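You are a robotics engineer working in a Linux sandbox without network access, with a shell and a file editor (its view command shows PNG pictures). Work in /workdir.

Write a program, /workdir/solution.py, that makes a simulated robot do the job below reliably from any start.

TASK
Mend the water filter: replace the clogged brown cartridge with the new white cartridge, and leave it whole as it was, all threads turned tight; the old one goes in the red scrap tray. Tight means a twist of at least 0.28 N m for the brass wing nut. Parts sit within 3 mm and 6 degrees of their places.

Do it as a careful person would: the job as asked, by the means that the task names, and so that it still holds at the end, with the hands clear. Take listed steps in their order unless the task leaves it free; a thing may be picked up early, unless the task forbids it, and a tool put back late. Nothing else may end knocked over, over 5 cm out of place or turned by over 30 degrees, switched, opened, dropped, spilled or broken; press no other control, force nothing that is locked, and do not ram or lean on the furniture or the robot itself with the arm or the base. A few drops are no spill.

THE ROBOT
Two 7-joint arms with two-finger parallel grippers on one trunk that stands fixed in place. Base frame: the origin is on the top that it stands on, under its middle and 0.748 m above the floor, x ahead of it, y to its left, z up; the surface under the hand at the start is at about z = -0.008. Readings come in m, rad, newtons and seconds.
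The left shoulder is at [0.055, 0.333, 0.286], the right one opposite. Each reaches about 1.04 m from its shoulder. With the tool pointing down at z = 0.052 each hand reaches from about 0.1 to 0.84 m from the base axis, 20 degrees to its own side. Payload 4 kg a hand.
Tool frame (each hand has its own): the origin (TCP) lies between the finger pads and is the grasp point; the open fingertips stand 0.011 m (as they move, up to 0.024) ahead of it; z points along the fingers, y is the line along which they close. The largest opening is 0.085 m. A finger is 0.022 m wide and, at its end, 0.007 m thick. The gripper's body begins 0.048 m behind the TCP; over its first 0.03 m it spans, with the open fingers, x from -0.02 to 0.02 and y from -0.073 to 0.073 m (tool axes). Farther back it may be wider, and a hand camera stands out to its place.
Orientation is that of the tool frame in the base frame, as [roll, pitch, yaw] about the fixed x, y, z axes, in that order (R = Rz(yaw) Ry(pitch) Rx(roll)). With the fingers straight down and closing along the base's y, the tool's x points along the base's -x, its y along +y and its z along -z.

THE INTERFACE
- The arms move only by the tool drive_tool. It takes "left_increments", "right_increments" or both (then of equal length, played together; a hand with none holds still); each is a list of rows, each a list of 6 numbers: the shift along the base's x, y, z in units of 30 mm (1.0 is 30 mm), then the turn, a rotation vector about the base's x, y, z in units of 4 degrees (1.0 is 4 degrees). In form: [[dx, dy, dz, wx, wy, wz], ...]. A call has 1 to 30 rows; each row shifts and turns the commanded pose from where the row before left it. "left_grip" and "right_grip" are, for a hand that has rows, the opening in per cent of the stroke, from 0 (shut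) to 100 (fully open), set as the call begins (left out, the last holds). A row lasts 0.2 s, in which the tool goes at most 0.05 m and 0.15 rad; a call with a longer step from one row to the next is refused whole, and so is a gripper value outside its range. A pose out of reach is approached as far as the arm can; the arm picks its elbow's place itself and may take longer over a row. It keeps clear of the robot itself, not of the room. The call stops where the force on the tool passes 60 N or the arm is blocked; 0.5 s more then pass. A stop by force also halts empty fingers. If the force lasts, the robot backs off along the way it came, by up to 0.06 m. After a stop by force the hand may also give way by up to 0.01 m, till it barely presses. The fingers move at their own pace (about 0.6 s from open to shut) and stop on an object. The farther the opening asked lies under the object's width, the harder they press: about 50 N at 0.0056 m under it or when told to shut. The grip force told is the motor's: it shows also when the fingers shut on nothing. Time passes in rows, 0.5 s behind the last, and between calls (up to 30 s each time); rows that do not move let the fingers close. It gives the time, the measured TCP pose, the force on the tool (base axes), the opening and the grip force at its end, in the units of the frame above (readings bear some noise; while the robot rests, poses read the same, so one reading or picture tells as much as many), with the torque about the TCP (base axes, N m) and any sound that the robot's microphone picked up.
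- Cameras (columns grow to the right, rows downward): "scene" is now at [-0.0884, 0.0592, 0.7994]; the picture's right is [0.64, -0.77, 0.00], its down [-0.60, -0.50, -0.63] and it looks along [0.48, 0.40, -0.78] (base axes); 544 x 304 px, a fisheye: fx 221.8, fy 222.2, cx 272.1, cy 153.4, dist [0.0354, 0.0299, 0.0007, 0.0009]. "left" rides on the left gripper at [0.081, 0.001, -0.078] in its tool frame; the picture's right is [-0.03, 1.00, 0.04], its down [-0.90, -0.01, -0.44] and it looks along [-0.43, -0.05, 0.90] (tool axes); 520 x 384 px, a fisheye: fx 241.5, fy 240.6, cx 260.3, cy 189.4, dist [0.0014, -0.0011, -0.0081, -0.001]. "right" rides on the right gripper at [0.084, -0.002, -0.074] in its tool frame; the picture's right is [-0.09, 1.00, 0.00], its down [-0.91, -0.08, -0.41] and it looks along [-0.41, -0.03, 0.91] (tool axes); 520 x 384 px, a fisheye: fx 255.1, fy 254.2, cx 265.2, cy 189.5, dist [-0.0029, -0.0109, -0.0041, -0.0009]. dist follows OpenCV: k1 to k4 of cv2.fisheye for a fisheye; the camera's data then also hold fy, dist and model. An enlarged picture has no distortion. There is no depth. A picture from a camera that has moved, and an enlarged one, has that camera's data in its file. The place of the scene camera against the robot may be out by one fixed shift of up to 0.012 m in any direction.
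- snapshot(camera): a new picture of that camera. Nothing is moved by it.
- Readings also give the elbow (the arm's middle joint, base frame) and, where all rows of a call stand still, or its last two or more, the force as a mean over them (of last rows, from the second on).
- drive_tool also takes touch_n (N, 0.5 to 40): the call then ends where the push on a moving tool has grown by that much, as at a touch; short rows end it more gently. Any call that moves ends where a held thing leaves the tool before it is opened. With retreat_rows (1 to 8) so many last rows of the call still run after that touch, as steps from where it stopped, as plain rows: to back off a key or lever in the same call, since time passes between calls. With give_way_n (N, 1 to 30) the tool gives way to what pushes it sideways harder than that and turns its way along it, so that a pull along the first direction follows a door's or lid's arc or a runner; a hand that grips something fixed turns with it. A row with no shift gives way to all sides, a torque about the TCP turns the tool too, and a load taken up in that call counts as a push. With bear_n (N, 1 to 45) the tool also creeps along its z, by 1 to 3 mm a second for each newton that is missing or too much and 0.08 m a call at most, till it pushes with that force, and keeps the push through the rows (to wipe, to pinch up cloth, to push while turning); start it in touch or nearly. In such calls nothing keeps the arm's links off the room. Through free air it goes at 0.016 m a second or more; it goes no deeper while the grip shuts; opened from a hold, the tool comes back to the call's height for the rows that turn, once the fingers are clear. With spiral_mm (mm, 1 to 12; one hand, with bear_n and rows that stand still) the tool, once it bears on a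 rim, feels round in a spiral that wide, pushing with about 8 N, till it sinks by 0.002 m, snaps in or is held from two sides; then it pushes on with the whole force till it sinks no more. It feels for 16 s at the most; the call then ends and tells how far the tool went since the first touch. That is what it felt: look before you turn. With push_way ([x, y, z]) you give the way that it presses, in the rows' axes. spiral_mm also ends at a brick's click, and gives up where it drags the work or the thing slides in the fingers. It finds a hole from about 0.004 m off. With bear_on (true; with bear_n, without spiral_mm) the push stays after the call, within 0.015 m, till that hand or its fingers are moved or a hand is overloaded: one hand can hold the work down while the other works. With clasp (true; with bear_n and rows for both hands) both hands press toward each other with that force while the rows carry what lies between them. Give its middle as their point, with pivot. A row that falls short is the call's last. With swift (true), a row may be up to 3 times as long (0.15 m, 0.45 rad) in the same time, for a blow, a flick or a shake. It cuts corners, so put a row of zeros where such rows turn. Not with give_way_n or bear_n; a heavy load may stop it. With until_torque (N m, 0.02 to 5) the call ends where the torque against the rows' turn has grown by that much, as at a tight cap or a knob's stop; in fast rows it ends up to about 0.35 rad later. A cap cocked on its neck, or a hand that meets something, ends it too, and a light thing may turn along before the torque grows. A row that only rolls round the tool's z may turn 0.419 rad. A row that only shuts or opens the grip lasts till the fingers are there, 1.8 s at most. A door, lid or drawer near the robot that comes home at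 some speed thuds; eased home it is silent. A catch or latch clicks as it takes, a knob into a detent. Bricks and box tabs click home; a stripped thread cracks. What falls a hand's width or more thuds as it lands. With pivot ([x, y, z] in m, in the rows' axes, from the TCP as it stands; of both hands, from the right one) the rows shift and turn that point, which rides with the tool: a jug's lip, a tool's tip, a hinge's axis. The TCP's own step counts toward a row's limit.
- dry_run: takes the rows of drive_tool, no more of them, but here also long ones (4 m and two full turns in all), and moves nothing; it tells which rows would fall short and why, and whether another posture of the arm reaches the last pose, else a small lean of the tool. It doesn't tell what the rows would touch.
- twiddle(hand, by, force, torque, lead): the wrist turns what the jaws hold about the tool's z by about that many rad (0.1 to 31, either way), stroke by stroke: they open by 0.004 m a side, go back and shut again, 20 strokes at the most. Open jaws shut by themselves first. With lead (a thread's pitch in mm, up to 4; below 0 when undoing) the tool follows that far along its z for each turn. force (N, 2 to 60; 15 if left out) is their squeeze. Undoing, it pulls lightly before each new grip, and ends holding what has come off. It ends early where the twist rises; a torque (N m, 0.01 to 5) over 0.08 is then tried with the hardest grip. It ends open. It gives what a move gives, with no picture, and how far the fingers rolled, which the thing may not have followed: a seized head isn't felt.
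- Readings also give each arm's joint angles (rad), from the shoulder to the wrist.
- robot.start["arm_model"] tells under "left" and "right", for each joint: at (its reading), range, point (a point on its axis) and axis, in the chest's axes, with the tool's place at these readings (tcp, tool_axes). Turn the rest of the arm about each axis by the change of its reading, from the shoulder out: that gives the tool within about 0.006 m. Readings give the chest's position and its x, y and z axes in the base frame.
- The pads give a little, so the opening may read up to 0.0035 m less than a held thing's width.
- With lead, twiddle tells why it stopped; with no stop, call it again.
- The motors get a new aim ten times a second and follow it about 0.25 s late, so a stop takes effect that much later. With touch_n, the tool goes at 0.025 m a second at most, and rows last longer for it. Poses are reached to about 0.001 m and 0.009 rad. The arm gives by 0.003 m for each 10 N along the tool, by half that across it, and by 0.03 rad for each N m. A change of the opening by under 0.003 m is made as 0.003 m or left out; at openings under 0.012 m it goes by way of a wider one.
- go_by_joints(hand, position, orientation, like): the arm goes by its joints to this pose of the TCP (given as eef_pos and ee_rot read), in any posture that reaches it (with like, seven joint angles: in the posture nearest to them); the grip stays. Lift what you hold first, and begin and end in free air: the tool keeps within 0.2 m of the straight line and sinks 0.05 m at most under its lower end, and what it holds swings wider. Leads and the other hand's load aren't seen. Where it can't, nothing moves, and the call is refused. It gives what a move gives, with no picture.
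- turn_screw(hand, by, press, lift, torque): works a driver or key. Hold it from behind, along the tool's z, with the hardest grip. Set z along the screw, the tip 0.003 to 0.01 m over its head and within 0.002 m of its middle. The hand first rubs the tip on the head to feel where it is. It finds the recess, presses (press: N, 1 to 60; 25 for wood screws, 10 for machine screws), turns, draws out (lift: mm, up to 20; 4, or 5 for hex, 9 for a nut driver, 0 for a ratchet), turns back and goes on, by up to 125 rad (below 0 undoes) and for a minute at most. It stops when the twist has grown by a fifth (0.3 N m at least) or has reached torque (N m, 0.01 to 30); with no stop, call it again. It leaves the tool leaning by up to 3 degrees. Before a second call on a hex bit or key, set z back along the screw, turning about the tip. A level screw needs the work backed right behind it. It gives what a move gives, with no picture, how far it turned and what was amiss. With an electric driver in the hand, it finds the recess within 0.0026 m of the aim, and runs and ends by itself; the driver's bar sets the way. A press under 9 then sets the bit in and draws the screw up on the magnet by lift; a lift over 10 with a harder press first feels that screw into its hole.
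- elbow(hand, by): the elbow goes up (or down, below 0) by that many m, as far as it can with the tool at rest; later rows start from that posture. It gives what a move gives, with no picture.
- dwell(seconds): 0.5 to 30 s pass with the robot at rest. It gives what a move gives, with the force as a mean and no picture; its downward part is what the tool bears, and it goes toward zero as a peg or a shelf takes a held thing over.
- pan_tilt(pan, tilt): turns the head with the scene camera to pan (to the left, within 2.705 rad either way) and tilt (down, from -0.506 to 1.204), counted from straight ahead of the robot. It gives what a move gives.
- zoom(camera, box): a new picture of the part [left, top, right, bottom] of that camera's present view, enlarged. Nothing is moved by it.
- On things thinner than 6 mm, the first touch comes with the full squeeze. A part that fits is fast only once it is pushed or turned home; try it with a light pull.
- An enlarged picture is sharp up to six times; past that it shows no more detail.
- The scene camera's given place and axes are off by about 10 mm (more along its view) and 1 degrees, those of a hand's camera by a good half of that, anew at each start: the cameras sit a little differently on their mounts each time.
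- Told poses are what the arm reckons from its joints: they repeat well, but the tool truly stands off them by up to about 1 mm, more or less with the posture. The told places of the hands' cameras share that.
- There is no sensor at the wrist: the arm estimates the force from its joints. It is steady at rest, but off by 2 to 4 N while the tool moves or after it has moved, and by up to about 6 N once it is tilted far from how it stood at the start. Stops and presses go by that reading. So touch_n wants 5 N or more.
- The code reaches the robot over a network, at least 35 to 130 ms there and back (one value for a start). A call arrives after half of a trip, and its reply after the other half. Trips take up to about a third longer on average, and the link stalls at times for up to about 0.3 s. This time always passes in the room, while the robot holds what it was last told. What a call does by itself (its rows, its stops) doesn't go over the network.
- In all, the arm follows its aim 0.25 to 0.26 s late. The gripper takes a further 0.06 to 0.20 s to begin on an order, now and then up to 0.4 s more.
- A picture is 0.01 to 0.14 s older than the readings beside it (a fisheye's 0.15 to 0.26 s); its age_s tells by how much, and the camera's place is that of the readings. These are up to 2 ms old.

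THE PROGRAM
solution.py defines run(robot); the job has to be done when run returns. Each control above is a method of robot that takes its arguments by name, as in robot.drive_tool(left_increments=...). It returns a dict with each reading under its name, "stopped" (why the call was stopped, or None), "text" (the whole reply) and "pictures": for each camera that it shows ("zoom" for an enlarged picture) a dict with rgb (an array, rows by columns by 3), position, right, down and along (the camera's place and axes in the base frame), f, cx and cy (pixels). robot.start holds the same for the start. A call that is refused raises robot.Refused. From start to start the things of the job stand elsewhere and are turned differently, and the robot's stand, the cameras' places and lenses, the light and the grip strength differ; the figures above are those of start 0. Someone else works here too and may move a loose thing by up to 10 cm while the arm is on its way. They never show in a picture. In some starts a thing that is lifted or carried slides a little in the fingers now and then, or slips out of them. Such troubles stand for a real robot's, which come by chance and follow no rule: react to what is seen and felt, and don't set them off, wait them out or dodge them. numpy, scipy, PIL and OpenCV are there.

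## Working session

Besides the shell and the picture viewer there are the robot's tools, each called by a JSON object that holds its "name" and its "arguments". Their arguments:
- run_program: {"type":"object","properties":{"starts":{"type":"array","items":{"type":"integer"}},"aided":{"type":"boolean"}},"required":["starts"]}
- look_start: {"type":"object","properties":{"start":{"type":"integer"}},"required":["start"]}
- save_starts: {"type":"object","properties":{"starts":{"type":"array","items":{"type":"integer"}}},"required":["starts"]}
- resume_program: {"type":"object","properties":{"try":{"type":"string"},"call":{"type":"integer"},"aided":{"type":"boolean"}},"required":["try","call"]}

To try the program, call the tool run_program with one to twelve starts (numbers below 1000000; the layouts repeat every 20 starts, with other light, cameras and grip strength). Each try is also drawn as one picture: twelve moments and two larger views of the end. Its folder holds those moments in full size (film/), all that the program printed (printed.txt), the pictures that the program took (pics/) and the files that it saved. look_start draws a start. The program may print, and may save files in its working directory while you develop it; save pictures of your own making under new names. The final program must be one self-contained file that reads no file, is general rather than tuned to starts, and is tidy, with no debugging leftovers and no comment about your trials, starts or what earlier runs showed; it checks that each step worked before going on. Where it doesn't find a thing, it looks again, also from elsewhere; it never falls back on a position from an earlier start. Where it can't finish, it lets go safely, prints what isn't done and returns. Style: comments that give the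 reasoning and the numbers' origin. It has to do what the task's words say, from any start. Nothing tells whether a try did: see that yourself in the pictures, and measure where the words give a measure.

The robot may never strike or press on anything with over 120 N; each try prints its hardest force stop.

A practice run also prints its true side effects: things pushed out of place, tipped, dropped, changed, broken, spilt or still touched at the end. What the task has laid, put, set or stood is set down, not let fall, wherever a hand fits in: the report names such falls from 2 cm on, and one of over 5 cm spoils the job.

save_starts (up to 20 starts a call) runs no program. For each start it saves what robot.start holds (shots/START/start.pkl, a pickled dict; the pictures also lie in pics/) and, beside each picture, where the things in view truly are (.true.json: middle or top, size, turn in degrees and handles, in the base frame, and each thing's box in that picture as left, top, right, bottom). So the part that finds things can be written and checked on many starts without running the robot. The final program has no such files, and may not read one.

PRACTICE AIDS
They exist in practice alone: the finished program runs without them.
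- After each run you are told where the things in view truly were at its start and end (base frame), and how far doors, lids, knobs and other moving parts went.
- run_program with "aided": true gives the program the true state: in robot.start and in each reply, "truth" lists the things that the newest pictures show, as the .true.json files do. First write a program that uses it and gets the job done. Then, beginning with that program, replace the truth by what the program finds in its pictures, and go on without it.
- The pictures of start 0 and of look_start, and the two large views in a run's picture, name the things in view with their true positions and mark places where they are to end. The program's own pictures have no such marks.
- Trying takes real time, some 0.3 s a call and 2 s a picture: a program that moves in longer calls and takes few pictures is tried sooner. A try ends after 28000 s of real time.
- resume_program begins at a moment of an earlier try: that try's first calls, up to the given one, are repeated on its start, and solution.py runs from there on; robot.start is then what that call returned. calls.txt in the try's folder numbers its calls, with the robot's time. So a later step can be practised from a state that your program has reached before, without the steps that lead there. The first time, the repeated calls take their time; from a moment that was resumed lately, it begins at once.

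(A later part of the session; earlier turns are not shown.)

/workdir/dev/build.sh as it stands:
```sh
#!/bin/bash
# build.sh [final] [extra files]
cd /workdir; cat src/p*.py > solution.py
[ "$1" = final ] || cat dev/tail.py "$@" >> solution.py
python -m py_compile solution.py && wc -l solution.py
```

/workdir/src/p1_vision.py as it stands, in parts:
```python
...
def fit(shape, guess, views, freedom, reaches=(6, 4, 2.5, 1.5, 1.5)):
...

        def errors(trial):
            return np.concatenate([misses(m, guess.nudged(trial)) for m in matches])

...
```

```bash
cd /workdir && sed -n 331,700p src/p5_job.py
```

```text
        The nut is taken by its hub, between the wings; the other parts are round and are taken from any side."""
        scene, stances = self.scene, []
        axis = part.pose.R[:, 2]
        point, tilt = part.pose.p + part.grip_height * axis, turn(np.cross(UP, axis))
        for arm in self.arms:
            for rank, lean in enumerate(part.leans):
                poses = [Pose(point, tilt @ pose.R) for pose in arm.all_round(point, lean)]
                extra = 2 * rank + (arm is not self.arm)
                if part is scene.nut:
                    wings = part.pose.yaw + (LEAD if part.place == FILTER else -LEAD)
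                    poses = [Pose(point, pointing(yaw)) for yaw in (wings, wings + math.pi)]
                if goal != TABLE:
                    foot = scene.seat(part).p if goal == FILTER else scene.tray_floor
                    there = arm.all_round(foot + part.grip_height * UP, lean)
                    extra += cheapest(self.stances_at(arm, part, goal, there))
                stances += self.stances_at(arm, part, part.place, poses, extra)
        return stances

    def rescuing_stances(self, part):
        """For picking up a part that has fallen over or into a corner, by its waist.

        The hand leans one way for that, so that the part stands when it leans the other way.
        Without room to lean the part is only carried to a free place; a small one may then be taken askew."""
        # The waist is held 8 mm from the fingertips, which keeps them off the table when the part stands.
        back = Pose((0.008 - fingertip(part.size("girth"))) * UP)
        small, stances = part.size("height") < 0.03, []
        turns = np.linspace(0, 2 * math.pi, 12 if small else 2, endpoint=False)
        for reading, askew, lean in product(part.readings(), turns, np.linspace(*LEANS, 13)):
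            waist, axis = reading.to_base(part.lengths["waist"] / 1000 * UP), reading.R[:, 2]
            pose = Pose(waist, pointing(bearing(axis) + askew, lean)).carry(back)
            axis = axis @ pose.R
            if axis[2] > -0.1 and not small:  # the hand would come through the part
                continue
            # Leans near the middle of their range are safest; a part left lying has to be taken once more.
            extra = (lean - 0.3) ** 2 + (lean_of(axis) - 0.3) ** 2
            if part.standing_lean(axis) is None:
                extra = 10 + abs(lean)
            extra += 10 * math.sqrt(abs(axis[1]))
            for arm in self.arms:
                stances += self.stances_at(arm, part, TABLE, [pose], extra + (arm is not self.arm))
        return stances

    # ------------------------------------------------------------ leaving

    def leaving_lean(self):
        """The lean at which the held part will stand; if there is none, it is left as it hangs."""
        lean = self.hold.part.standing_lean(self.hold.pose.R[:, 2])
        return lean_of(self.arm.aim.R[2]) if lean is None else lean

    def bring(self, place, spots):
        """Carry the part to above one of these spots for its foot, each given with its flaw. Returns that spot."""
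        arm, part, axis, stances = self.arm, self.hold.part, self.hold.pose.R[:, 2], []
        for foot, flaw in spots:
            poses = arm.all_round(foot + part.grip_height * UP, self.leaving_lean())
            if part.standing_lean(axis) is None:  # it is easiest to right if it lies pointing away from the arm
                poses = [pose for pose in poses if at(foot - arm.shoulder, 0) @ pose.R @ axis > 0]
            stances += self.stances_at(arm, part, place, poses, 100 * flaw)
        stance = self.travel(stances)
        if stance is None:
            raise Mishap(f"the {arm.side} arm finds no way to put the {part.name} {place}")
        return stance.pose.p - part.grip_height * UP

    def line_up(self, place):
        """Hold the part as it is to be left, with its lowest point at this place.
        Returns the TCP's height above that point."""
        arm, (part, held, _) = self.arm, self.hold
        orientation = pointing(arm.aim.yaw, self.leaving_lean())
        arm.move(Pose(part.resting(place, orientation @ held.R).p - orientation @ held.p, orientation), 0.01)
        return arm.aim.p[2] - place[2]

    def let_go(self, place):
        """Open, lift off and see that the part stands."""
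        arm, (part, held, width) = self.arm, self.hold
        part.pose, part.place, self.hold = arm.tool.carry(held), place, None
        if part.fallen:
            part.place = ASTRAY
        else:
            part.stand()
        arm.grip(width + PLAY)
        arm.move(arm.aim._replace(p=at(arm.aim.p, part.top + 0.035)), 0.01)
        if part.place != ASTRAY:
            self.sight(part)

    def set_down(self, goal):
        """Carry the part to the tray or a free place, and lower it till it is felt to land.

        If it lands too early or not at all, it is kept, and that place no longer counts as free."""
        arm, scene, part = self.arm, self.scene, self.hold.part
        if goal == TRAY:
            self.find_tray()
            foot = self.bring(TRAY, [(scene.tray_floor, 0)])
        else:
            # The open hand needs 12 cm all round, and 20 cm if it has to come back and lean to right the part.
            room = 0.2 if part.standing_lean(self.hold.pose.R[:, 2]) is None else 0.12
            foot = self.bring(TABLE, scene.parking_spots(arm, room))
            if scene.update(self.overlook(foot)):
                foot = self.bring(TABLE, scene.parking_spots(arm, room))
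        doubt = 0.008 if self.check_hold() else 0.025  # of how far down the part hangs
        if not arm.lower(foot[2] + part.grip_height + 0.05):
            down = foot[2] + self.line_up(foot + 0.04 * UP)
            landed = arm.lower(down + 0.005) or arm.lower(down - doubt - 0.004, 6, 0.002)
            if landed and arm.tool.p[2] < down + doubt:
                return self.let_go(goal)
        scene.bare = scene.bare[apart(scene.bare, foot) > 0.06]
        raise Mishap(f"the {part.name} found no footing")

    def scrap(self):
        """Stand the held part in the tray, and see that nobody has moved the tray away meanwhile."""
        part = self.hold.part
        self.set_down(TRAY)
        self.find_tray()
        if not self.scene.in_tray(part):
            raise Mishap(f"the {part.name} is not in the tray")

    def is_down_at(self, height):
        """Whether the held part's foot has come within 1.5 mm of a height: half of what the task allows."""
        return self.arm.tool.to_base(self.hold.pose.p)[2] < height + 0.0015

    def fit_on(self):
        """Slide the held part over the rod and down to its seat."""
        arm, scene, part = self.arm, self.scene, self.hold.part
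        seat = self.bring(FILTER, [(scene.seat(part).p, 0)])
        rest = scene.rod_top - THREAD_START if part is scene.nut else seat[2]
        # It is lined up 8 mm over the rod's tip; the dome once more where the tip nears its hole.
        for entry in sorted({0, part.size("entry")}):
            if entry and arm.lower(arm.aim.p[2] - entry + 0.004):
                raise Mishap(f"the {part.name} caught on something")
            if not self.check_hold() or part is scene.nut and not self.holds_squarely():
                raise Mishap(f"the {part.name} sits badly in the fingers")
            hang = self.line_up(at(seat, scene.rod_top - entry + 0.008))
        for stuck in (False, True, True):
            if stuck:
                arm.feel_round()
            if not arm.lower(rest + hang + 0.004, 10, 0.003):
                arm.lower(rest + hang - 0.008, 10, 0.002)
            # A part that seems to stop short may only have slid down in the fingers.
            if self.is_down_at(rest) or self.check_hold() and self.is_down_at(rest):
                break
        else:
            raise Mishap(f"the {part.name} does not go down")
        part.place = FILTER
        if part is scene.nut:
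            self.screw_down(seat[2] + hang)
        self.let_go(FILTER)
        if abs(part.pose.p[2] - seat[2]) > 0.0025:
            raise Mishap(f"the {part.name} is not on its seat")

    # ------------------------------------------------------------ the thread

    def holds_squarely(self):
        """Whether the nut's axis is near enough to the tool's for the hand to turn it."""
        return self.hold.pose.tilt > math.pi - 0.04 and apart(self.hold.pose.p, (0, 0)) < 0.0015

    def regrip(self, angle):
        """Open past the wings, go back by half a turn and take the hub again."""
        self.arm.grip(0.05)
        self.arm.spin(angle)
        self.close_on(self.scene.nut, self.scene.nut.size("grip"))

    def nut_is_free(self):
        """Pull by 4 mm: a free nut follows, while on its thread it holds the arm back with about 12 N."""
        arm, before = self.arm, self.arm.aim.p[2]
        arm.drive(0.004 * UP, rows=2)
        free = arm.tool.p[2] - before > 0.0032
        if not free:
            arm.drive(-0.004 * UP, rows=2)
        return free

    def unscrew(self):
        """In strokes of half a turn, as the elbow swings wide in longer ones. The thread has about 7 turns."""
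        arm = self.arm
        for _ in range(24):
            stroke = max(math.pi / 2 - arm.twist(arm.aim), 0.2)
            arm.spin(stroke, PITCH * stroke / (2 * math.pi))
            if self.nut_is_free():
                return
            self.regrip(-math.pi)
        raise Mishap("the wing nut does not come off")

    def nut_is_tight(self):
        """Turn on in small steps and read the twist at rest, against what the open hand reads.

        A seated nut takes 1.5 N m more for each radian, so a step adds less than 0.1 N m."""
        arm, nut = self.arm, self.scene.nut
        arm.grip(0.05)
        idle = arm.read("torque")[2]
        self.close_on(nut, nut.size("grip"))
        for _ in range(12):
            arm.spin(-0.05)
            if arm.read("torque")[2] - idle > TIGHT:
                return True
        return False

    def screw_down(self, seated):
        """In strokes of half a turn, following the thread down to the TCP's height on a seated nut.

        A stroke ends early at 0.4 N m, well over what a reading may be off; the twist is then measured."""
        arm = self.arm
        for _ in range(30):
            if arm.twist(arm.aim) < 0.2 - math.pi / 2:
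                self.regrip(math.pi)
            stroke = math.pi / 2 + arm.twist(arm.aim)
            sink = min(PITCH * stroke / (2 * math.pi), max(arm.aim.p[2] - seated, 0))
            if arm.spin(-stroke, -sink, until_torque=0.4) and self.nut_is_tight():
                return
        raise Mishap("the wing nut does not get tight")

    # ------------------------------------------------------------ all in order

    def recover(self, part):
        """After a mishap: keep what is still carried; else open and rise, and trust nothing about the part."""
        arm = self.arm
        arm.drive()
        if part.place == IN_HAND and arm.width > max(self.hold.width - 0.004, 0.0015):
            return
        if self.hold:
            part.pose = arm.tool.carry(self.hold.pose)
        part.place, self.hold = ASTRAY, None
        arm.grip(max(arm.width + 0.01, part.size("grip") + 0.02))
        arm.rise(self.height_over(self.scene.rod_top))

    def may_stay(self, part, goal):
        """Whether a part that was found loose happens to be as well off as this step would leave it."""
        if goal == TRAY:
            return self.scene.in_tray(part)
        return goal == TABLE and part.pose.tilt < 0.1 and self.scene.room(part.middle(), self.arm, part) > 0.08

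    def attempt(self, part, goal):
        """One try at a step. A part that is still in the hand after a mishap,
        or can't be taken as it rests, is only stood on a free place."""
        if self.hold:
            return self.set_down(TABLE)
        if part.place != FILTER:
            self.find(part)
            if self.may_stay(part, goal):
                part.place = goal
                return
            rescues = self.rescuing_stances(part)
            # Costs that differ by over 15 mean that the usual grasp would brush something and a rescue would not.
            if part.fallen or cheapest(self.standing_stances(part, TABLE)) > cheapest(rescues) + 15:
                self.grasp(part, rescues, rescue=True)
                return self.set_down(TABLE)
        self.grasp(part, self.standing_stances(part, goal))
        if goal == FILTER:
            self.fit_on()
        elif goal == TRAY:
            self.scrap()
        else:
            self.set_down(TABLE)

    def move(self, part, goal):
        """Do a step, in as many tries as it takes."""
        self.tried, troubled = [], False
        for _ in range(TRIES):
            try:
                if troubled:
                    self.recover(part)
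                troubled = False
                self.attempt(part, goal)
                if part.place == goal:
                    return
            except Mishap as mishap:
                print(f"Trying again: {mishap}")
                troubled = True
        raise Impasse(f"the {part.name} could not be put {goal}")

    def work(self):
        self.survey()
        while self.steps:
            self.move(*self.steps[0])
            self.steps.pop(0)

    def withdraw(self):
        """Leave with empty, raised hands. A part that can't be carried to a free place is lowered where it is."""
        troubles = Mishap, self.robot.Refused
        with suppress(*troubles):
            if self.hold:
                self.recover(self.hold.part)
            if self.hold:
                self.set_down(TABLE)
        with suppress(*troubles):
            if self.hold:
                self.arm.lower(self.scene.table)
                self.let_go(ASTRAY)
        with suppress(*troubles):
            self.use(None)


def run(robot):
    job = Job(robot)
    try:
        job.work()
        print("The filter is mended, and the old cartridge is in the tray.")
    except (Mishap, Impasse, robot.Refused) as reason:
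        print(f"Giving up: {reason}")
        print("Not done: " + ", ".join(f"{part.name} {goal}" for part, goal in job.steps))
    job.withdraw()
```

```bash
cd /workdir && sed -i 's/def errors(trial):/def errors(change):/; s/guess.nudged(trial))/guess.nudged(change))/' src/p1_vision.py && dev/build.sh final && grep -n "trial" solution.py; python3 -m py_compile solution.py && wc -l solution.py && cp -r src src_v4
```

```text
1662 solution.py
1662 solution.py
```

{"name": "run_program", "arguments": {"starts": [200,201,202,203,204,205,206,207,208,209]}}

```text
start 200: the program ran to its end; ended at 791 s after 439 calls; force stops 0; side effects: none; picture: runs/026_start200/film.png
truly, at the start (base frame, m): white cartridge middle [0.13, 0.24, 0.037], turned 86.0 degrees; black sealing cap middle [0.37, 0.236, 0.131], turned -146.0 degrees; clear filter dome middle [0.37, 0.236, 0.103], turned -146.0 degrees; brass wing nut middle [0.37, 0.236, 0.18], turned -146.0 degrees; clogged brown cartridge middle [0.37, 0.236, 0.082], turned -146.0 degrees; bore scrap top [0.589, 0.36, -0.004], turned -140.0 degrees; leaflet middle [0.498, -0.083, 0.119], turned -162.0 degrees
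truly, at the end (base frame, m): white cartridge middle [0.37, 0.236, 0.082], turned 87.0 degrees; black sealing cap middle [0.371, 0.236, 0.131], turned -138.0 degrees; clear filter dome middle [0.37, 0.235, 0.103], turned -139.0 degrees; brass wing nut middle [0.37, 0.236, 0.18], turned 141.0 degrees; clogged brown cartridge middle [0.558, 0.331, 0.041], turned 166.0 degrees; bore scrap top [0.589, 0.36, -0.004], turned -140.0 degrees
The filter is mended, and the old cartridge is in the tray.

start 201: the program ran to its end; ended at 691 s after 397 calls; force stops 0; side effects: none; picture: runs/026_start201/film.png
truly, at the start (base frame, m): white cartridge middle [0.292, -0.2, 0.037], turned -159.0 degrees; black sealing cap middle [0.299, -0.041, 0.131], turned -91.0 degrees; clear filter dome middle [0.299, -0.041, 0.102], turned -91.0 degrees; brass wing nut middle [0.299, -0.041, 0.18], turned -91.0 degrees; clogged brown cartridge middle [0.299, -0.041, 0.081], turned -91.0 degrees; bore scrap top [0.297, 0.209, -0.004], turned -87.0 degrees; leaflet middle [0.579, -0.007, 0.124], turned -105.0 degrees
truly, at the end (base frame, m): white cartridge middle [0.3, -0.042, 0.081], turned 175.0 degrees; black sealing cap middle [0.3, -0.042, 0.131], turned -90.0 degrees; clear filter dome middle [0.299, -0.042, 0.102], turned -91.0 degrees; brass wing nut middle [0.299, -0.041, 0.18], turned -62.0 degrees; clogged brown cartridge middle [0.299, 0.207, 0.041], turned 17.0 degrees; bore scrap top [0.297, 0.209, -0.004], turned -87.0 degrees
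The filter is mended, and the old cartridge is in the tray.

start 202: the program ran to its end; ended at 954 s after 486 calls; force stops 0; side effects: none; picture: runs/026_start202/film.png
truly, at the start (base frame, m): white cartridge middle [0.285, -0.23, 0.039], turned -70.0 degrees; black sealing cap middle [0.289, -0.019, 0.14], turned -87.0 degrees; clear filter dome middle [0.289, -0.019, 0.11], turned -87.0 degrees; brass wing nut middle [0.289, -0.019, 0.195], turned -61.0 degrees; clogged brown cartridge middle [0.289, -0.019, 0.087], turned -87.0 degrees; bore scrap top [0.292, 0.235, -0.006], turned -80.0 degrees; leaflet middle [0.504, 0.001, 0.127], turned -95.0 degrees
truly, at the end (base frame, m): white cartridge middle [0.289, -0.02, 0.087], turned 44.0 degrees; black sealing cap middle [0.289, -0.02, 0.14], turned -86.0 degrees; clear filter dome middle [0.288, -0.019, 0.11], turned -92.0 degrees; brass wing nut middle [0.289, -0.019, 0.193], turned -95.0 degrees; clogged brown cartridge middle [0.294, 0.235, 0.043], turned 76.0 degrees; bore scrap top [0.292, 0.235, -0.006], turned -80.0 degrees
Trying again: stopped in row 11 (left hand): the held thing left the tool; the commanded pose is now the measured one
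Trying again: the old cartridge found no footing
Trying again: the old cartridge found no footing
Trying again: the old cartridge found no footing
Trying again: stopped in row 11 (right hand): the held thing left the tool; the commanded pose is now the measured one
Trying again: the cap is not where it should be
The filter is mended, and the old cartridge is in the tray.

start 203: the program ran to its end; ended at 798 s after 417 calls; force stops 0; side effects: none; picture: runs/026_start203/film.png
truly, at the start (base frame, m): white cartridge middle [0.207, -0.174, 0.041], turned 147.0 degrees; black sealing cap middle [0.322, -0.114, 0.138], turned -79.0 degrees; clear filter dome middle [0.322, -0.114, 0.109], turned -79.0 degrees; brass wing nut middle [0.322, -0.114, 0.19], turned 180.0 degrees; clogged brown cartridge middle [0.322, -0.114, 0.087], turned -79.0 degrees; bore scrap top [0.267, 0.151, -0.002], turned -82.0 degrees; red scrap tray middle [0.267, 0.151, 0.008], turned -82.0 degrees; leaflet middle [0.573, -0.106, 0.124], turned -76.0 degrees
truly, at the end (base frame, m): white cartridge middle [0.322, -0.114, 0.087], turned -174.0 degrees; black sealing cap middle [0.323, -0.114, 0.138], turned -82.0 degrees; clear filter dome middle [0.322, -0.113, 0.109], turned -101.0 degrees; brass wing nut middle [0.322, -0.114, 0.189], turned 22.0 degrees; clogged brown cartridge middle [0.27, 0.149, 0.045], turned -15.0 degrees; bore scrap top [0.267, 0.152, -0.002], turned -82.0 degrees
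Trying again: stopped (right hand): the held thing left the tool; the commanded pose is now the measured one
Trying again: the new cartridge is not where it should be
The filter is mended, and the old cartridge is in the tray.

start 204: the program ran to its end; ended at 917 s after 477 calls; force stops 0; side effects: none; picture: runs/026_start204/film.png
truly, at the start (base frame, m): white cartridge middle [0.171, 0.064, 0.035], turned 52.0 degrees; black sealing cap middle [0.336, 0.176, 0.123], turned -138.0 degrees; clear filter dome middle [0.336, 0.176, 0.096], turned -138.0 degrees; brass wing nut middle [0.336, 0.176, 0.169], turned -138.0 degrees; clogged brown cartridge middle [0.336, 0.176, 0.077], turned -138.0 degrees; bore scrap top [0.521, 0.346, -0.003], turned -120.0 degrees; leaflet middle [0.594, -0.025, 0.131], turned -126.0 degrees; red scrap tray middle [0.521, 0.346, 0.008], turned -120.0 degrees
truly, at the end (base frame, m): white cartridge middle [0.336, 0.176, 0.077], turned 62.0 degrees; black sealing cap middle [0.336, 0.176, 0.123], turned -161.0 degrees; clear filter dome middle [0.335, 0.176, 0.096], turned -140.0 degrees; brass wing nut middle [0.336, 0.176, 0.169], turned -27.0 degrees; clogged brown cartridge middle [0.52, 0.344, 0.039], turned 160.0 degrees; bore scrap top [0.521, 0.346, -0.003], turned -120.0 degrees
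Trying again: stopped (left hand): the held thing left the tool; the commanded pose is now the measured one
Trying again: the wing nut is not where it should be
The filter is mended, and the old cartridge is in the tray.

start 205: the program ran to its end; ended at 794 s after 434 calls; force stops 0; side effects: none; picture: runs/026_start205/film.png
truly, at the start (base frame, m): white cartridge middle [0.184, -0.228, 0.039], turned -156.0 degrees; black sealing cap middle [0.259, -0.026, 0.133], turned -101.0 degrees; clear filter dome middle [0.259, -0.026, 0.105], turned -101.0 degrees; brass wing nut middle [0.259, -0.026, 0.182], turned -101.0 degrees; clogged brown cartridge middle [0.259, -0.026, 0.084], turned -101.0 degrees; bore scrap top [0.327, 0.232, -0.002], turned -84.0 degrees; leaflet middle [0.564, -0.125, 0.125], turned -92.0 degrees
truly, at the end (base frame, m): white cartridge middle [0.26, -0.026, 0.084], turned -139.0 degrees; black sealing cap middle [0.26, -0.026, 0.133], turned -100.0 degrees; clear filter dome middle [0.259, -0.026, 0.105], turned -140.0 degrees; brass wing nut middle [0.259, -0.026, 0.182], turned -83.0 degrees; clogged brown cartridge middle [0.329, 0.23, 0.043], turned -77.0 degrees; bore scrap top [0.327, 0.232, -0.002], turned -84.0 degrees
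Trying again: stopped (left hand): the held thing left the tool; the commanded pose is now the measured one
The filter is mended, and the old cartridge is in the tray.

start 206: the program ran to its end; ended at 688 s after 395 calls; force stops 0; side effects: none; picture: runs/026_start206/film.png
truly, at the start (base frame, m): white cartridge middle [0.416, 0.196, 0.04], turned -158.0 degrees; black sealing cap middle [0.503, 0.077, 0.135], turned -177.0 degrees; clear filter dome middle [0.503, 0.077, 0.106], turned -177.0 degrees; brass wing nut middle [0.503, 0.077, 0.186], turned -41.0 degrees; clogged brown cartridge middle [0.503, 0.077, 0.085], turned -177.0 degrees; bore scrap top [0.753, 0.087, -0.002], turned 165.0 degrees; leaflet middle [0.431, -0.188, 0.123], turned -167.0 degrees
truly, at the end (base frame, m): white cartridge middle [0.503, 0.076, 0.085], turned -160.0 degrees; black sealing cap middle [0.503, 0.077, 0.135], turned 131.0 degrees; clear filter dome middle [0.502, 0.077, 0.106], turned 178.0 degrees; brass wing nut middle [0.503, 0.077, 0.185], turned -75.0 degrees; clogged brown cartridge middle [0.753, 0.086, 0.044], turned -52.0 degrees; bore scrap top [0.753, 0.087, -0.002], turned 165.0 degrees
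The filter is mended, and the old cartridge is in the tray.

start 207: the program ran to its end; ended at 642 s after 368 calls; force stops 0; side effects: none; picture: runs/026_start207/film.png
truly, at the start (base frame, m): white cartridge middle [0.212, -0.2, 0.045], turned -61.0 degrees; black sealing cap middle [0.238, -0.056, 0.147], turned -87.0 degrees; clear filter dome middle [0.238, -0.056, 0.116], turned -87.0 degrees; brass wing nut middle [0.238, -0.056, 0.202], turned 134.0 degrees; clogged brown cartridge middle [0.238, -0.056, 0.093], turned -87.0 degrees; bore scrap top [0.195, 0.206, 0.001], turned -74.0 degrees; leaflet middle [0.574, -0.083, 0.137], turned -90.0 degrees
truly, at the end (base frame, m): white cartridge middle [0.238, -0.056, 0.093], turned -87.0 degrees; black sealing cap middle [0.238, -0.056, 0.147], turned -88.0 degrees; clear filter dome middle [0.237, -0.055, 0.116], turned -86.0 degrees; brass wing nut middle [0.238, -0.056, 0.2], turned 15.0 degrees; clogged brown cartridge middle [0.196, 0.209, 0.05], turned -49.0 degrees; bore scrap top [0.195, 0.206, 0.001], turned -74.0 degrees
The filter is mended, and the old cartridge is in the tray.

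start 208: the program ran to its end; ended at 695 s after 386 calls; force stops 0; side effects: none; picture: runs/026_start208/film.png
truly, at the start (base frame, m): white cartridge middle [0.065, -0.219, 0.041], turned 16.0 degrees; black sealing cap middle [0.266, -0.088, 0.131], turned -89.0 degrees; clear filter dome middle [0.266, -0.088, 0.104], turned -89.0 degrees; brass wing nut middle [0.266, -0.088, 0.179], turned -142.0 degrees; clogged brown cartridge middle [0.266, -0.088, 0.084], turned -89.0 degrees; bore scrap top [0.243, 0.188, 0.001], turned -72.0 degrees; leaflet middle [0.535, -0.042, 0.129], turned -101.0 degrees; red scrap tray middle [0.243, 0.188, 0.012], turned -72.0 degrees
truly, at the end (base frame, m): white cartridge middle [0.266, -0.089, 0.084], turned -4.0 degrees; black sealing cap middle [0.265, -0.088, 0.131], turned -88.0 degrees; clear filter dome middle [0.266, -0.089, 0.104], turned -89.0 degrees; brass wing nut middle [0.266, -0.088, 0.178], turned -128.0 degrees; clogged brown cartridge middle [0.247, 0.185, 0.045], turned -46.0 degrees; bore scrap top [0.243, 0.188, 0.001], turned -72.0 degrees
The filter is mended, and the old cartridge is in the tray.

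start 209: the program ran to its end; ended at 2078 s after 753 calls; force stops 0; side effects: none; picture: runs/026_start209/film.png
truly, at the start (base frame, m): white cartridge middle [0.242, -0.169, 0.041], turned -115.0 degrees; black sealing cap middle [0.22, -0.027, 0.135], turned -89.0 degrees; clear filter dome middle [0.22, -0.027, 0.107], turned -89.0 degrees; brass wing nut middle [0.22, -0.027, 0.186], turned 93.0 degrees; clogged brown cartridge middle [0.22, -0.027, 0.085], turned -89.0 degrees; bore scrap top [0.228, 0.217, -0.001], turned -105.0 degrees; leaflet middle [0.517, -0.105, 0.135], turned -92.0 degrees; red scrap tray middle [0.228, 0.217, 0.011], turned -105.0 degrees
truly, at the end (base frame, m): white cartridge middle [0.22, -0.027, 0.085], turned -157.0 degrees; black sealing cap middle [0.219, -0.027, 0.135], turned -89.0 degrees; clear filter dome middle [0.689, 0.308, 0.035], turned -84.0 degrees; brass wing nut middle [0.426, 0.257, 0.006], turned 12.0 degrees; clogged brown cartridge middle [0.231, 0.219, 0.045], turned -102.0 degrees; bore scrap top [0.229, 0.218, -0.001], turned -105.0 degrees
Trying again: stopped in row 13 (left hand): the held thing left the tool; the commanded pose is now the measured one
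Trying again: the dome is not where it should be
Trying again: the dome is not where it should be
Trying again: no hand gets to the dome
Trying again: no hand gets to the dome
Trying again: no hand gets to the dome
Trying again: no hand gets to the dome
Trying again: no hand gets to the dome
Trying again: no hand gets to the dome
Trying again: no hand gets to the dome
Trying again: no hand gets to the dome
Trying again: no hand gets to the dome
Giving up: the dome could not be put on the filter
Not done: dome on the filter, wing nut on the filter
```

View /workdir/runs/026_start209/film.png

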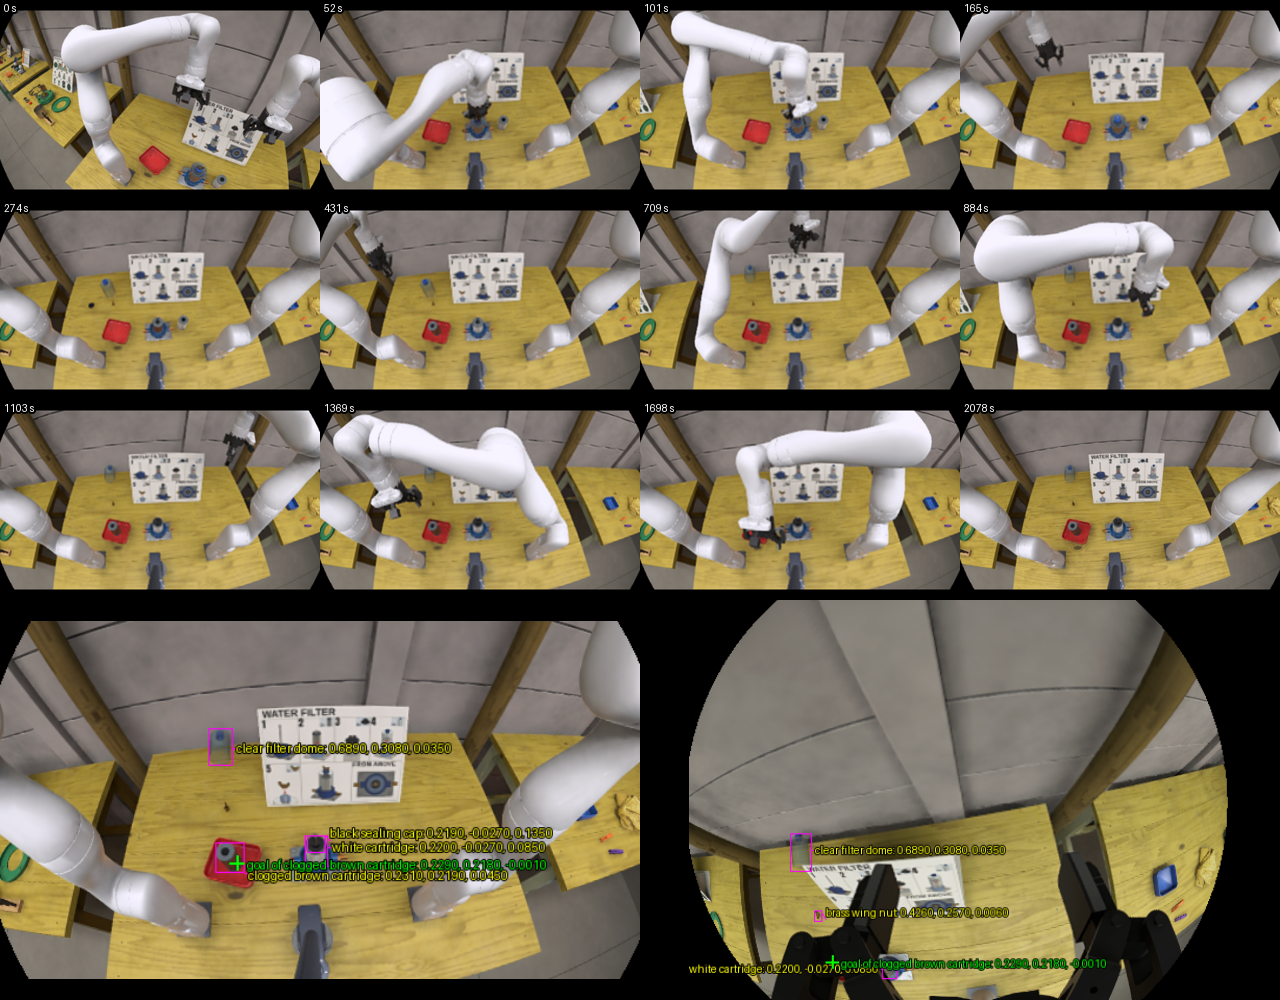

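View /workdir/runs/026_start202/film.png

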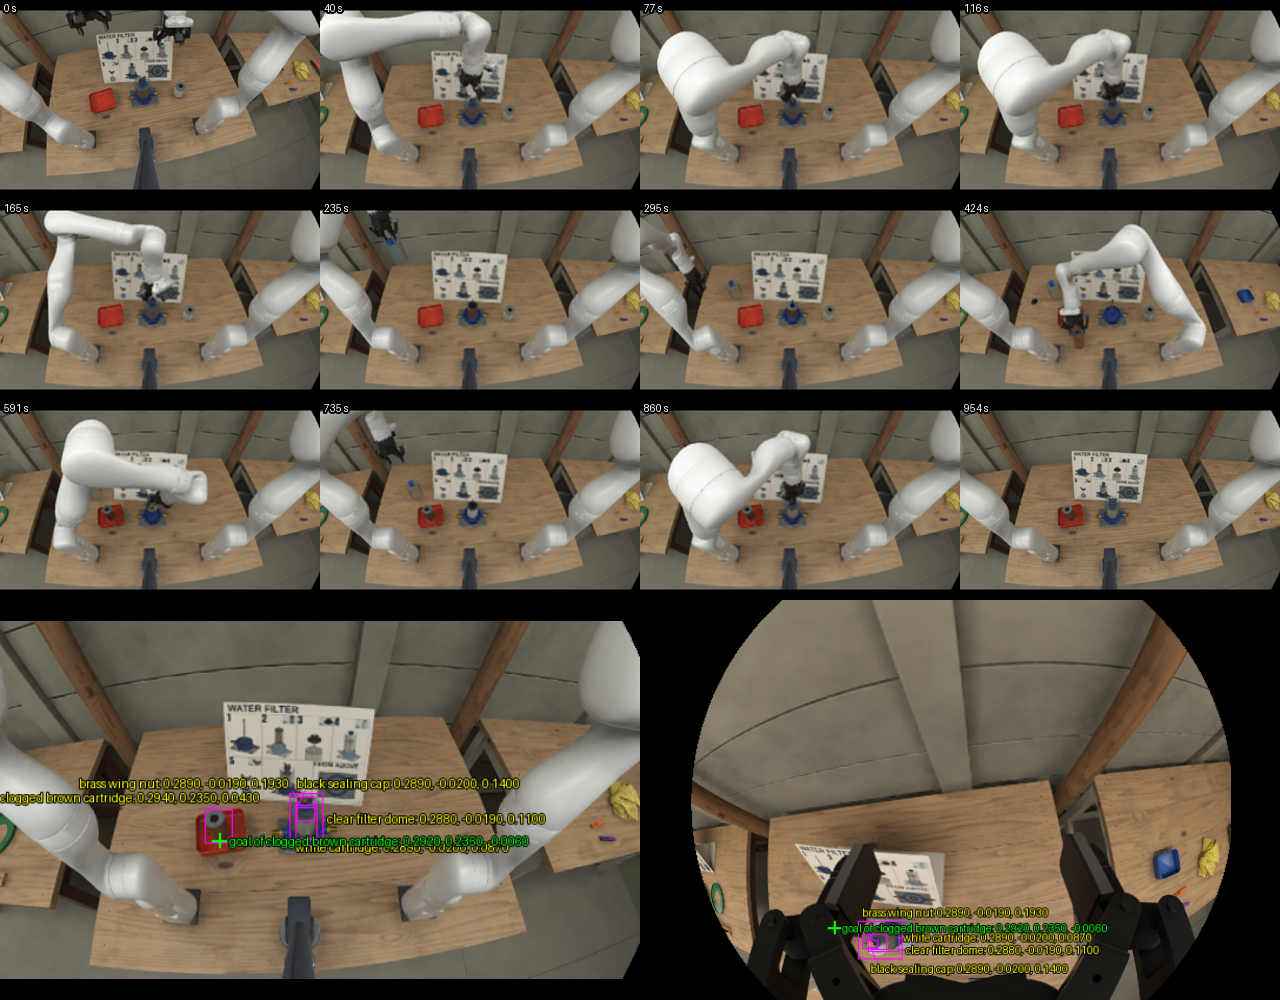

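```bash
cd /workdir; ls runs/026_start209 runs/026_start209/film; wc -l runs/026_start209/calls.txt; sed -n 1,5p runs/026_start209/calls.txt | cut -c1-300
```

```text
runs/026_start209:
calls.txt
film
film.png
pics
printed.txt
solution.py

runs/026_start209/film:
00_0s.png
01_52s.png
02_101s.png
03_165s.png
04_274s.png
05_431s.png
06_709s.png
07_884s.png
08_1103s.png
09_1369s.png
10_1698s.png
11_2078s.png
717 runs/026_start209/calls.txt
1 7.8 s go_by_joints
2 16.2 s go_by_joints
3 17.6 s pan_tilt
4 18.7 s dwell
5 18.8 s zoom
```

```bash
cd /workdir && awk '$2>340 && $2<560' runs/026_start202/calls.txt | cut -c1-110 | awk '{printf "%s | ", $0} NR%4==0{print ""}'; echo; ls runs/026_start202/pics | grep png | tr '\n' ' '; cat mont.py
```

```text
192 343.6 s drive_tool | 193 345.6 s drive_tool | 194 346.3 s drive_tool | 195 346.4 s zoom | 
196 347.2 s drive_tool | 197 348.2 s drive_tool | 198 351.0 s drive_tool | 199 352.6 s drive_tool | 
200 354.4 s drive_tool | 201 356.6 s drive_tool | 202 360.7 s go_by_joints | 203 364.6 s go_by_joints | 
204 365.4 s drive_tool | 205 365.5 s zoom | 206 367.5 s go_by_joints | 207 368.2 s drive_tool | 
208 368.3 s zoom | 209 375.4 s drive_tool | 210 377.1 s drive_tool | 211 378.1 s drive_tool | 
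212 379.9 s drive_tool | 213 381.1 s drive_tool | 214 382.0 s drive_tool | 215 385.2 s drive_tool | 
216 388.8 s go_by_joints | 217 391.1 s go_by_joints | 218 393.4 s go_by_joints | 219 394.2 s drive_tool | 
220 394.2 s zoom | 221 394.5 s zoom | 222 401.6 s drive_tool | 223 403.5 s drive_tool | 
224 404.4 s drive_tool | 225 406.0 s drive_tool | 226 407.1 s drive_tool | 227 407.8 s drive_tool | 
228 411.0 s drive_tool | 229 412.7 s go_by_joints | 230 413.5 s drive_tool | 231 413.5 s zoom | 
232 413.6 s zoom | 233 420.7 s drive_tool | 234 422.6 s drive_tool | 235 423.6 s drive_tool | 
236 425.2 s drive_tool | 237 426.3 s drive_tool | 238 427.1 s drive_tool | 239 430.1 s drive_tool | 
240 430.9 s drive_tool | 241 432.4 s drive_tool | 242 438.0 s go_by_joints | 243 438.8 s drive_tool | 
244 438.9 s zoom | 245 448.4 s go_by_joints | 246 449.1 s drive_tool | 247 449.2 s zoom | 
248 453.9 s go_by_joints | 249 459.4 s go_by_joints | 250 460.2 s drive_tool | 251 460.3 s zoom | 
252 472.4 s go_by_joints | 253 479.1 s go_by_joints | 254 480.1 s drive_tool | 255 486.6 s drive_tool | 
256 490.6 s drive_tool | 257 491.3 s drive_tool | 258 491.4 s zoom | 259 492.3 s drive_tool | 
260 493.4 s drive_tool | 261 496.2 s drive_tool | 262 497.7 s drive_tool | 263 499.4 s drive_tool | 
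264 502.2 s drive_tool | 265 505.8 s go_by_joints | 266 506.5 s drive_tool | 267 506.6 s zoom | 
268 508.9 s go_by_joints | 269 509.6 s drive_tool | 270 509.7 s zoom | 271 516.8 s drive_tool | 
272 518.5 s drive_tool | 273 519.3 s drive_tool | 274 521.5 s drive_tool | 275 523.2 s drive_tool | 
276 524.5 s drive_tool | 277 525.7 s drive_tool | 278 527.3 s drive_tool | 279 528.0 s drive_tool | 
280 528.1 s zoom | 281 530.4 s drive_tool | 282 535.1 s go_by_joints | 283 535.8 s drive_tool | 
284 535.9 s zoom | 285 539.6 s go_by_joints | 286 540.4 s drive_tool | 287 540.5 s zoom | 
288 546.3 s go_by_joints | 289 550.3 s go_by_joints | 290 551.5 s drive_tool | 291 558.1 s drive_tool | 

000_left.png 000_right.png 000_scene.png 007_zoom.png 008_zoom.png 013_zoom.png 016_zoom.png 017_zoom.png 022_zoom.png 026_zoom.png 029_zoom.png 037_zoom.png 140_zoom.png 141_zoom.png 153_zoom.png 160_zoom.png 170_zoom.png 171_zoom.png 182_zoom.png 190_zoom.png 200_zoom.png 201_zoom.png 210_zoom.png 213_zoom.png 217_zoom.png 223_zoom.png 226_zoom.png 231_zoom.png 242_zoom.png 245_zoom.png 258_zoom.png 259_zoom.png 270_zoom.png 271_zoom.png 284_zoom.png 288_zoom.png 292_zoom.png 300_zoom.png 310_zoom.png 313_zoom.png 324_zoom.png 328_zoom.png 331_zoom.png 339_zoom.png 350_zoom.png 360_zoom.png 364_zoom.png 371_zoom.png 377_zoom.png 380_zoom.png 384_zoom.png 393_zoom.png 402_zoom.png 410_zoom.png 415_zoom.png 420_zoom.png 429_zoom.png 433_zoom.png 442_zoom.png 446_zoom.png 452_zoom.png 461_zoom.png 538_zoom.png import sys,numpy as np
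from PIL import Image, ImageDraw
# usage: mont.py out cols size rot files...
out,cols,size,rot=sys.argv[1],int(sys.argv[2]),int(sys.argv[3]),int(sys.argv[4])
ims=[]
for f in sys.argv[5:]:
    im=Image.open(f).convert('RGB').rotate(rot,expand=True); k=size/im.size[0]
    im=im.resize((size,int(im.size[1]*k)),Image.LANCZOS)
    ImageDraw.Draw(im).text((3,3),f.replace('runs/','').replace('pics/','').replace('.png',''),fill=(255,0,255)); ims.append(im)
h=max(i.size[1] for i in ims); rows=-(-len(ims)//cols)
M=Image.new('RGB',(cols*size,rows*h))
for i,im in enumerate(ims): M.paste(im,((i%cols)*size,(i//cols)*h))
M.save(out)
```

```bash
cd /workdir && sed -n 225,310p src/p4_scene.py; cat dev/build.sh; cat dev/tail.py; cat dev/drop.py; cat dev/lg.sh
```

```text
            posts += [(a + share * (b - a), 0.02, 0.035) for a, b in zip(self.tray, np.roll(self.tray, 1, axis=0))
                      for share in (0, 0.25, 0.5, 0.75)]
        return np.array([(*place[:2], radius, top) for place, radius, top in posts])

    def room(self, places, arm, skip=None):
        """How far places on the table are from everything else; low things may come 4 cm nearer."""
        posts = self.posts(arm, skip)
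        room = (apart(places[..., None, :], posts) - posts[:, 2] + 0.04 * (posts[:, 3] < LOW)).min(axis=-1)
        return room * (apart(places, self.tray_floor) > 0.12)

    def parking_spots(self, arm, room):
        """Bare places near the filter, in easy reach, with so much room all round.
        Each comes with the length by which it falls short of that.

        From 37 to 55 cm off its shoulder a hand can turn and lean most freely."""
        awkward = np.maximum(np.abs(apart(self.bare, arm.shoulder) - 0.46) - 0.09, 0)
        awkward += self.bare[:, 0] < 0.15  # there the arm would meet the head's mast
        flaws = np.maximum(room - self.room(self.bare, arm), 0) + awkward + 0.1 * apart(self.bare, self.base.p)
        for _ in range(16):
            spot = self.bare[np.argmin(flaws)]
            yield at(spot, self.table), flaws.min()
            flaws[apart(self.bare, spot) < 0.06] = 2.0

    def lookouts(self, first):
        """Places to look at in a search: the given one, then more and more of the table round the filter.

        A view takes in 13 cm to each side. Beyond 48 cm the hands would come near the room's furniture."""
        places = self.bare[apart(self.bare, self.base.p) < 0.48]
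        place = first
        while True:
            yield at(place, self.table)
            places = places[apart(places, place) > 0.14]
            if not len(places):
                return
            place = places[np.argmin(apart(places, first))]

    def sightings(self, part, view, place, ways, least):
        """Poses within 13 cm of a place at which the part seems to rest, the likeliest first.

        The filter and the part's twin have edges like its own, so their places are left out."""
        taken = [self.base.p] + [other.middle() for other in self.parts
                                 if other.shape is part.shape and other is not part]
        findings = [finding for way in ways
                    for finding in recognise(part.shape, part.resting(place, way), view, 0.13, count=3)]
        for pose in ranked(findings, least):
            if view.shows(part.middle(pose)) and apart(taken, part.middle(pose)).min() > 0.045:
                taken.append(part.middle(pose))
                yield part.resting(at(part.middle(pose), place[2]), pose.R)

    def on_rod(self, part, pose):
        """Whether the rod runs through the part, which may hang askew on it."""
        return apart(part.middle(pose), self.base.p) < 0.6 * part.size("radius") and math.sin(pose.tilt) < 0.5

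    def locate(self, part, guess, views):
        """The part's pose from two views round a guess, or None if it is not there.

        The views tell its height only to about 5 mm, so the guess is kept unless another pose fits clearly better."""
        pose, _ = fit(part.shape, guess, views, slack(0.01, 0.001, yaw=0.15))
        findings = [(pose, agreement(part.shape, pose, views) + 0.08)]
        for pose in tumbled(part, part.middle(guess), views):
            # Off the rod, it is borne by the table or something low.
            if self.on_rod(part, pose) or -0.012 < part.bottom(pose) - self.table < 0.03:
                sunk = max(self.table - part.bottom(pose), 0)
                findings.append((pose.shifted(sunk * UP), agreement(part.shape, pose, views)))
        pose, share = best(findings)
        return pose if share > LIKELY else None

    def spot(self, part, view):
        """Look for a standing part round its last place. Tells whether it is there, and notes where."""
        sightings = self.sightings(part, view, at(part.middle(), self.table), [np.eye(3)], SURE)
        pose = min(sightings, key=lambda seen: apart(seen.p, part.pose.p) > 0.015, default=None)
        part.pose = pose or part.pose
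        return pose is not None

    def update(self, view, skip=None):
        """Someone may have moved things by up to 10 cm: look for all that should be in this view.
        Tells whether any has moved."""
        shown = {part: part.pose.p for part in self.parts
                 if part.place == TABLE and part is not skip and apart(part.pose.p, view.eye) < 0.3}
        return any([self.spot(part, view) and apart(part.pose.p, before) > 0.015 for part, before in shown.items()])


#!/bin/bash
# build.sh [final] [extra files]
cd /workdir; cat src/p*.py > solution.py
[ "$1" = final ] || cat dev/tail.py "$@" >> solution.py
python -m py_compile solution.py && wc -l solution.py


# ======================= dev logging (not in the final program)
import re, pickle, traceback, sys, time, functools
np.set_printoptions(precision=4, suppress=True, linewidth=200)
_real_run = run
DEV = dict(views=[], lines=[], truth={}, n=0, job=None, clock=0)
NAMES = {'old cartridge': 'clogged brown cartridge', 'new cartridge': 'white cartridge', 'cap': 'black sealing cap', 'dome': 'clear filter dome', 'wing nut': 'brass wing nut'}
def L(*a): DEV['lines'].append(f"{DEV['n']:4d} {DEV['clock']:6.1f} " + ' '.join(str(x) for x in a))
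def stack():
    f = sys._getframe(2); o = []
    while f:
        if f.f_code.co_name not in ('run', 'work', 'attempt', 'travel', 'bring_x', 'move_x', 'go_by_joints', 'w', 'call', '<genexpr>', '<listcomp>', 'drive', '<module>') and f.f_globals is globals(): o.append(f.f_code.co_name)
        f = f.f_back
    return '/'.join(o[::-1])
class Spy:
    def __init__(s, r):
        s.r = r; s.start = r.start; s.Refused = r.Refused; s.note(r.start)
    def note(s, rep):
        for t in rep.get('truth', []):
            o = DEV['truth'].get(t['name']); DEV['truth'][t['name']] = t; j = DEV['job']
            if o and 'centre' in t and j and not (j.hold and NAMES[j.hold.part.name] == t['name']) and np.linalg.norm(np.subtract(t['centre'], o['centre'])) > .004:
                L('   MOVED', t['name'], o['centre'], '->', t['centre'], 'tilt', t.get('tilt'))
    def __getattr__(s, name):
        def call(**kw):
            try: rep = getattr(s.r, name)(**kw)
            except s.r.Refused as e: L('REFUSED', stack(), kw.get('hand'), np.round(kw.get('position', 0), 3), np.round(kw.get('like', 0), 1), str(e)[:30]); raise
            DEV['n'] += 1; DEV['clock'] = rep.get('clock', DEV['clock']); s.note(rep)
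            h = kw.get('hand') or ('left' if 'left_increments' in kw else 'right' if 'right_increments' in kw else None)
            if h and h + '_eef_pos' in rep:
                ex = [l for l in rep['text'].split('\n') if not l.startswith(('left_', 'right_', 'chest', 'head', 'clock', 'left joints', 'right joints'))]
                ex = ' '.join(ex).replace("the commanded pose now lies on the row's line, as far along as the tool got", '').replace('the force on the tool changed by as much as was asked', 'TOUCH')
                j = DEV['job']; t = j and j.hold and DEV['truth'].get(NAMES[j.hold.part.name]); tt = ''
                if t:
                    R = Rotation.from_euler('xyz', rep[h + '_ee_rot']).as_matrix()
                    tt = f"held{np.round((np.array(t['centre']) - rep[h + '_eef_pos']) @ R * 1000).astype(int)} tilt{t.get('tilt')} yaw{round(wrap(t['yaw'] - math.degrees(bearing(R[:, 0])), 180))}"
                L(stack(), h[0], np.round(np.array(rep[h + '_eef_pos']) * 1000, 1), 'F', np.round(rep[h + '_ft_force']).astype(int), 'T', rep[h + '_torque'][2], 'w', round(rep[h + '_gripper_width'] * 1000, 1), 'q', np.round(rep[h + '_joint angles'], 1), tt, ex, rep['stopped'] or '')
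            return rep
        return call
def wrap_fn(name, after, owner=None):
    f = getattr(owner, name) if owner else globals()[name]
    def w(*a, **k):
        r = f(*a, **k); after(r, *a, **k); return r
    setattr(owner, name, w) if owner else globals().__setitem__(name, w)
def shape_name(sh): return ([k for k, v in globals().items() if v is sh] or ['?'])[0]
def on_view(v, *a, **k):
    j = DEV['job']; v.dev = dict(n=DEV['n'], where=stack(), truth=dict(DEV['truth']), held=j.hold and j.hold.part.name, fits=[], parts={p.name: (p.place, p.pose and tuple(p.pose)) for p in j.scene.parts}); DEV['views'].append(v)
    for old in DEV['views'][8:-6]: old.rgb = old.edges = None
wrap_fn('enlarge', on_view)
LAST = {}
def note(r, shape, guess, views):
    if r[0] is None: return L('   FIT', stack().split('/')[-1], 'nothing')
    for v in views: v.dev['fits'].append((shape_name(shape), tuple(r[0]), r[1], tuple(guess)))
    L('   FIT', '/'.join([x for x in stack().split('/') if x not in ('note', 'on_best', 'on_fit')][-2:]), shape_name(shape), np.round(r[0].p * 1000, 1), 'tilt', round(math.degrees(r[0].tilt), 1), 's', round(r[0].scale, 3), 'share', round(r[1], 2))
def on_fit(r, shape, guess, views, *a, **k):
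    LAST['a'] = (shape, guess, views)
    f = sys._getframe(2).f_code.co_name
    if f == 'measure_filter' or f == 'calibrate' and len(views) > 1: note(r, *LAST['a'])
def on_best(r, *a):
    if sys._getframe(2).f_code.co_name not in ('recognise', 'calibrate'): note(r, *LAST['a'])
wrap_fn('fit', on_fit); wrap_fn('best', on_best)
def on_inspect(r, j, part, guess):
    middle = part.middle(guess); DEV["views"][-1].dev.update(guess=tuple(guess), part=part.name, found=r)
    t = DEV['truth'].get(NAMES[part.name], dict(centre=[0, 0, 0]))
    L('   INSPECT', r, part.name, part.place, 'guess', np.round(middle * 1000), 'err', np.round((part.middle() - t['centre']) * 1000), 'tilt', round(math.degrees(part.pose.tilt)), 'true', t['centre'], t.get('tilt'))
wrap_fn('inspect', on_inspect, Job)
def on_travel(r, j, stances):
    if not r or 'hover' not in stack(): L('   STANCE', len(stances), r and (round(float(r.cost), 1), r.arm.side, 'lean', round(lean_of(r.pose.R[2]), 2), 'twist', round(r.arm.twist(r.pose), 2)))
wrap_fn('travel', on_travel, Job)
wrap_fn('__init__', lambda r, j, *a: DEV.update(job=j), Job)
_print = print
def print(*a): L('PRINT', *a); DEV.get('quiet') and 'Trying' in str(a) or _print(DEV['n'], re.sub(r'stopped.*hand.: |; the commanded.*|Trying again|, and the old.*|Not done.*', '', ' '.join(map(str, a)))[-150:])
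def run(robot):
    try: _real_run(Spy(robot))
    except Exception: L(traceback.format_exc()); print(traceback.format_exc()[-150:])
    _print('end', DEV['n'], DEV['clock'])
    open('log.txt', 'w').write('\n'.join(DEV['lines']) + '\n')
    j = DEV['job'].scene
    pickle.dump(dict(views=[dict(v.dev, focal=v.focal, centre=v.centre, camera=tuple(v.camera), tool=v.tool and tuple(v.tool), width=v.width) for v in DEV['views']],
                     base=j.base and tuple(j.base), tray=j.tray, walls=j.walls, bare=j.bare, truth=DEV['truth']), open('log.pkl', 'wb'))
# fault injection (dev only): let each part fall once per step somewhere on its way
DEV['quiet'] = True
_bring, _move = Job.bring, Job.move
def move_x(j, part, goal):
    DEV['drops'] = DROPS.get((part.name, goal), 1); n = DEV['n']
    if 'rng' not in DEV: DEV['rng'] = np.random.default_rng(int(abs(j.arms[0].mount.p[0]) * 1e7) + SEED)
    try: _move(j, part, goal)
    finally: L('STEP', part.name, goal, 'calls', DEV['n'] - n)
def bring_x(j, place, spots):
    spots = list(spots)
    if DEV['drops']:
        DEV['drops'] -= 1; g = DEV['rng']; arm = j.arm; part = j.hold.part
        a = j.scene.base.p if place == TRAY else arm.aim.p
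        p = at(a + g.uniform(0, 1) * (spots[0][0] - a), j.height_over(j.scene.rod_top))
        if j.travel(j.rate(arm, arm.all_round(p, j.leaving_lean() + g.uniform(-.2, .2)))):
            arm.grip(arm.width + .02); arm.grip(0); arm.look(at(p, 0), .17)
            t = DEV['truth'][NAMES[part.name]]; L('DROP', part.name, 'from', np.round(p, 3), 'to', t['centre'], 'tilt', t.get('tilt'), 'r', round(float(apart(t['centre'], j.scene.base.p)), 3))
            raise Mishap('injected')
    return _bring(j, place, spots)
Job.bring, Job.move = bring_x, move_x
DROPS = {}; SEED = 0
#!/bin/bash
# lg.sh run from to [grep]
awk -v a=$2 -v b=$3 '$1+0>=a && $1+0<=b && $1 ~ /^[0-9]+$/' /workdir/runs/$1/log.txt | grep -E "${4:-.}" | sed -E 's/move\///; s/ +/ /g; s/\[ /[/g; s/ \]/]/g; s/(stopped in row [0-9]+) \((left|right) hand\)(: [^;]*);.*/\1\3/; s/^ ?([0-9]+) [0-9.]+/\1/' | if [ -z "$Q" ]; then sed -E 's/ q \[[^]]*\]//'; else cat; fi | cut -c1-190
```

```bash
cd /workdir && python3 mont.py /tmp/m202.png 4 320 0 $(for n in 223 226 231 242 245 258 259 270 271 284 288 292; do echo runs/026_start202/pics/${n}_zoom.png; done)
```

```text
(no output)
```

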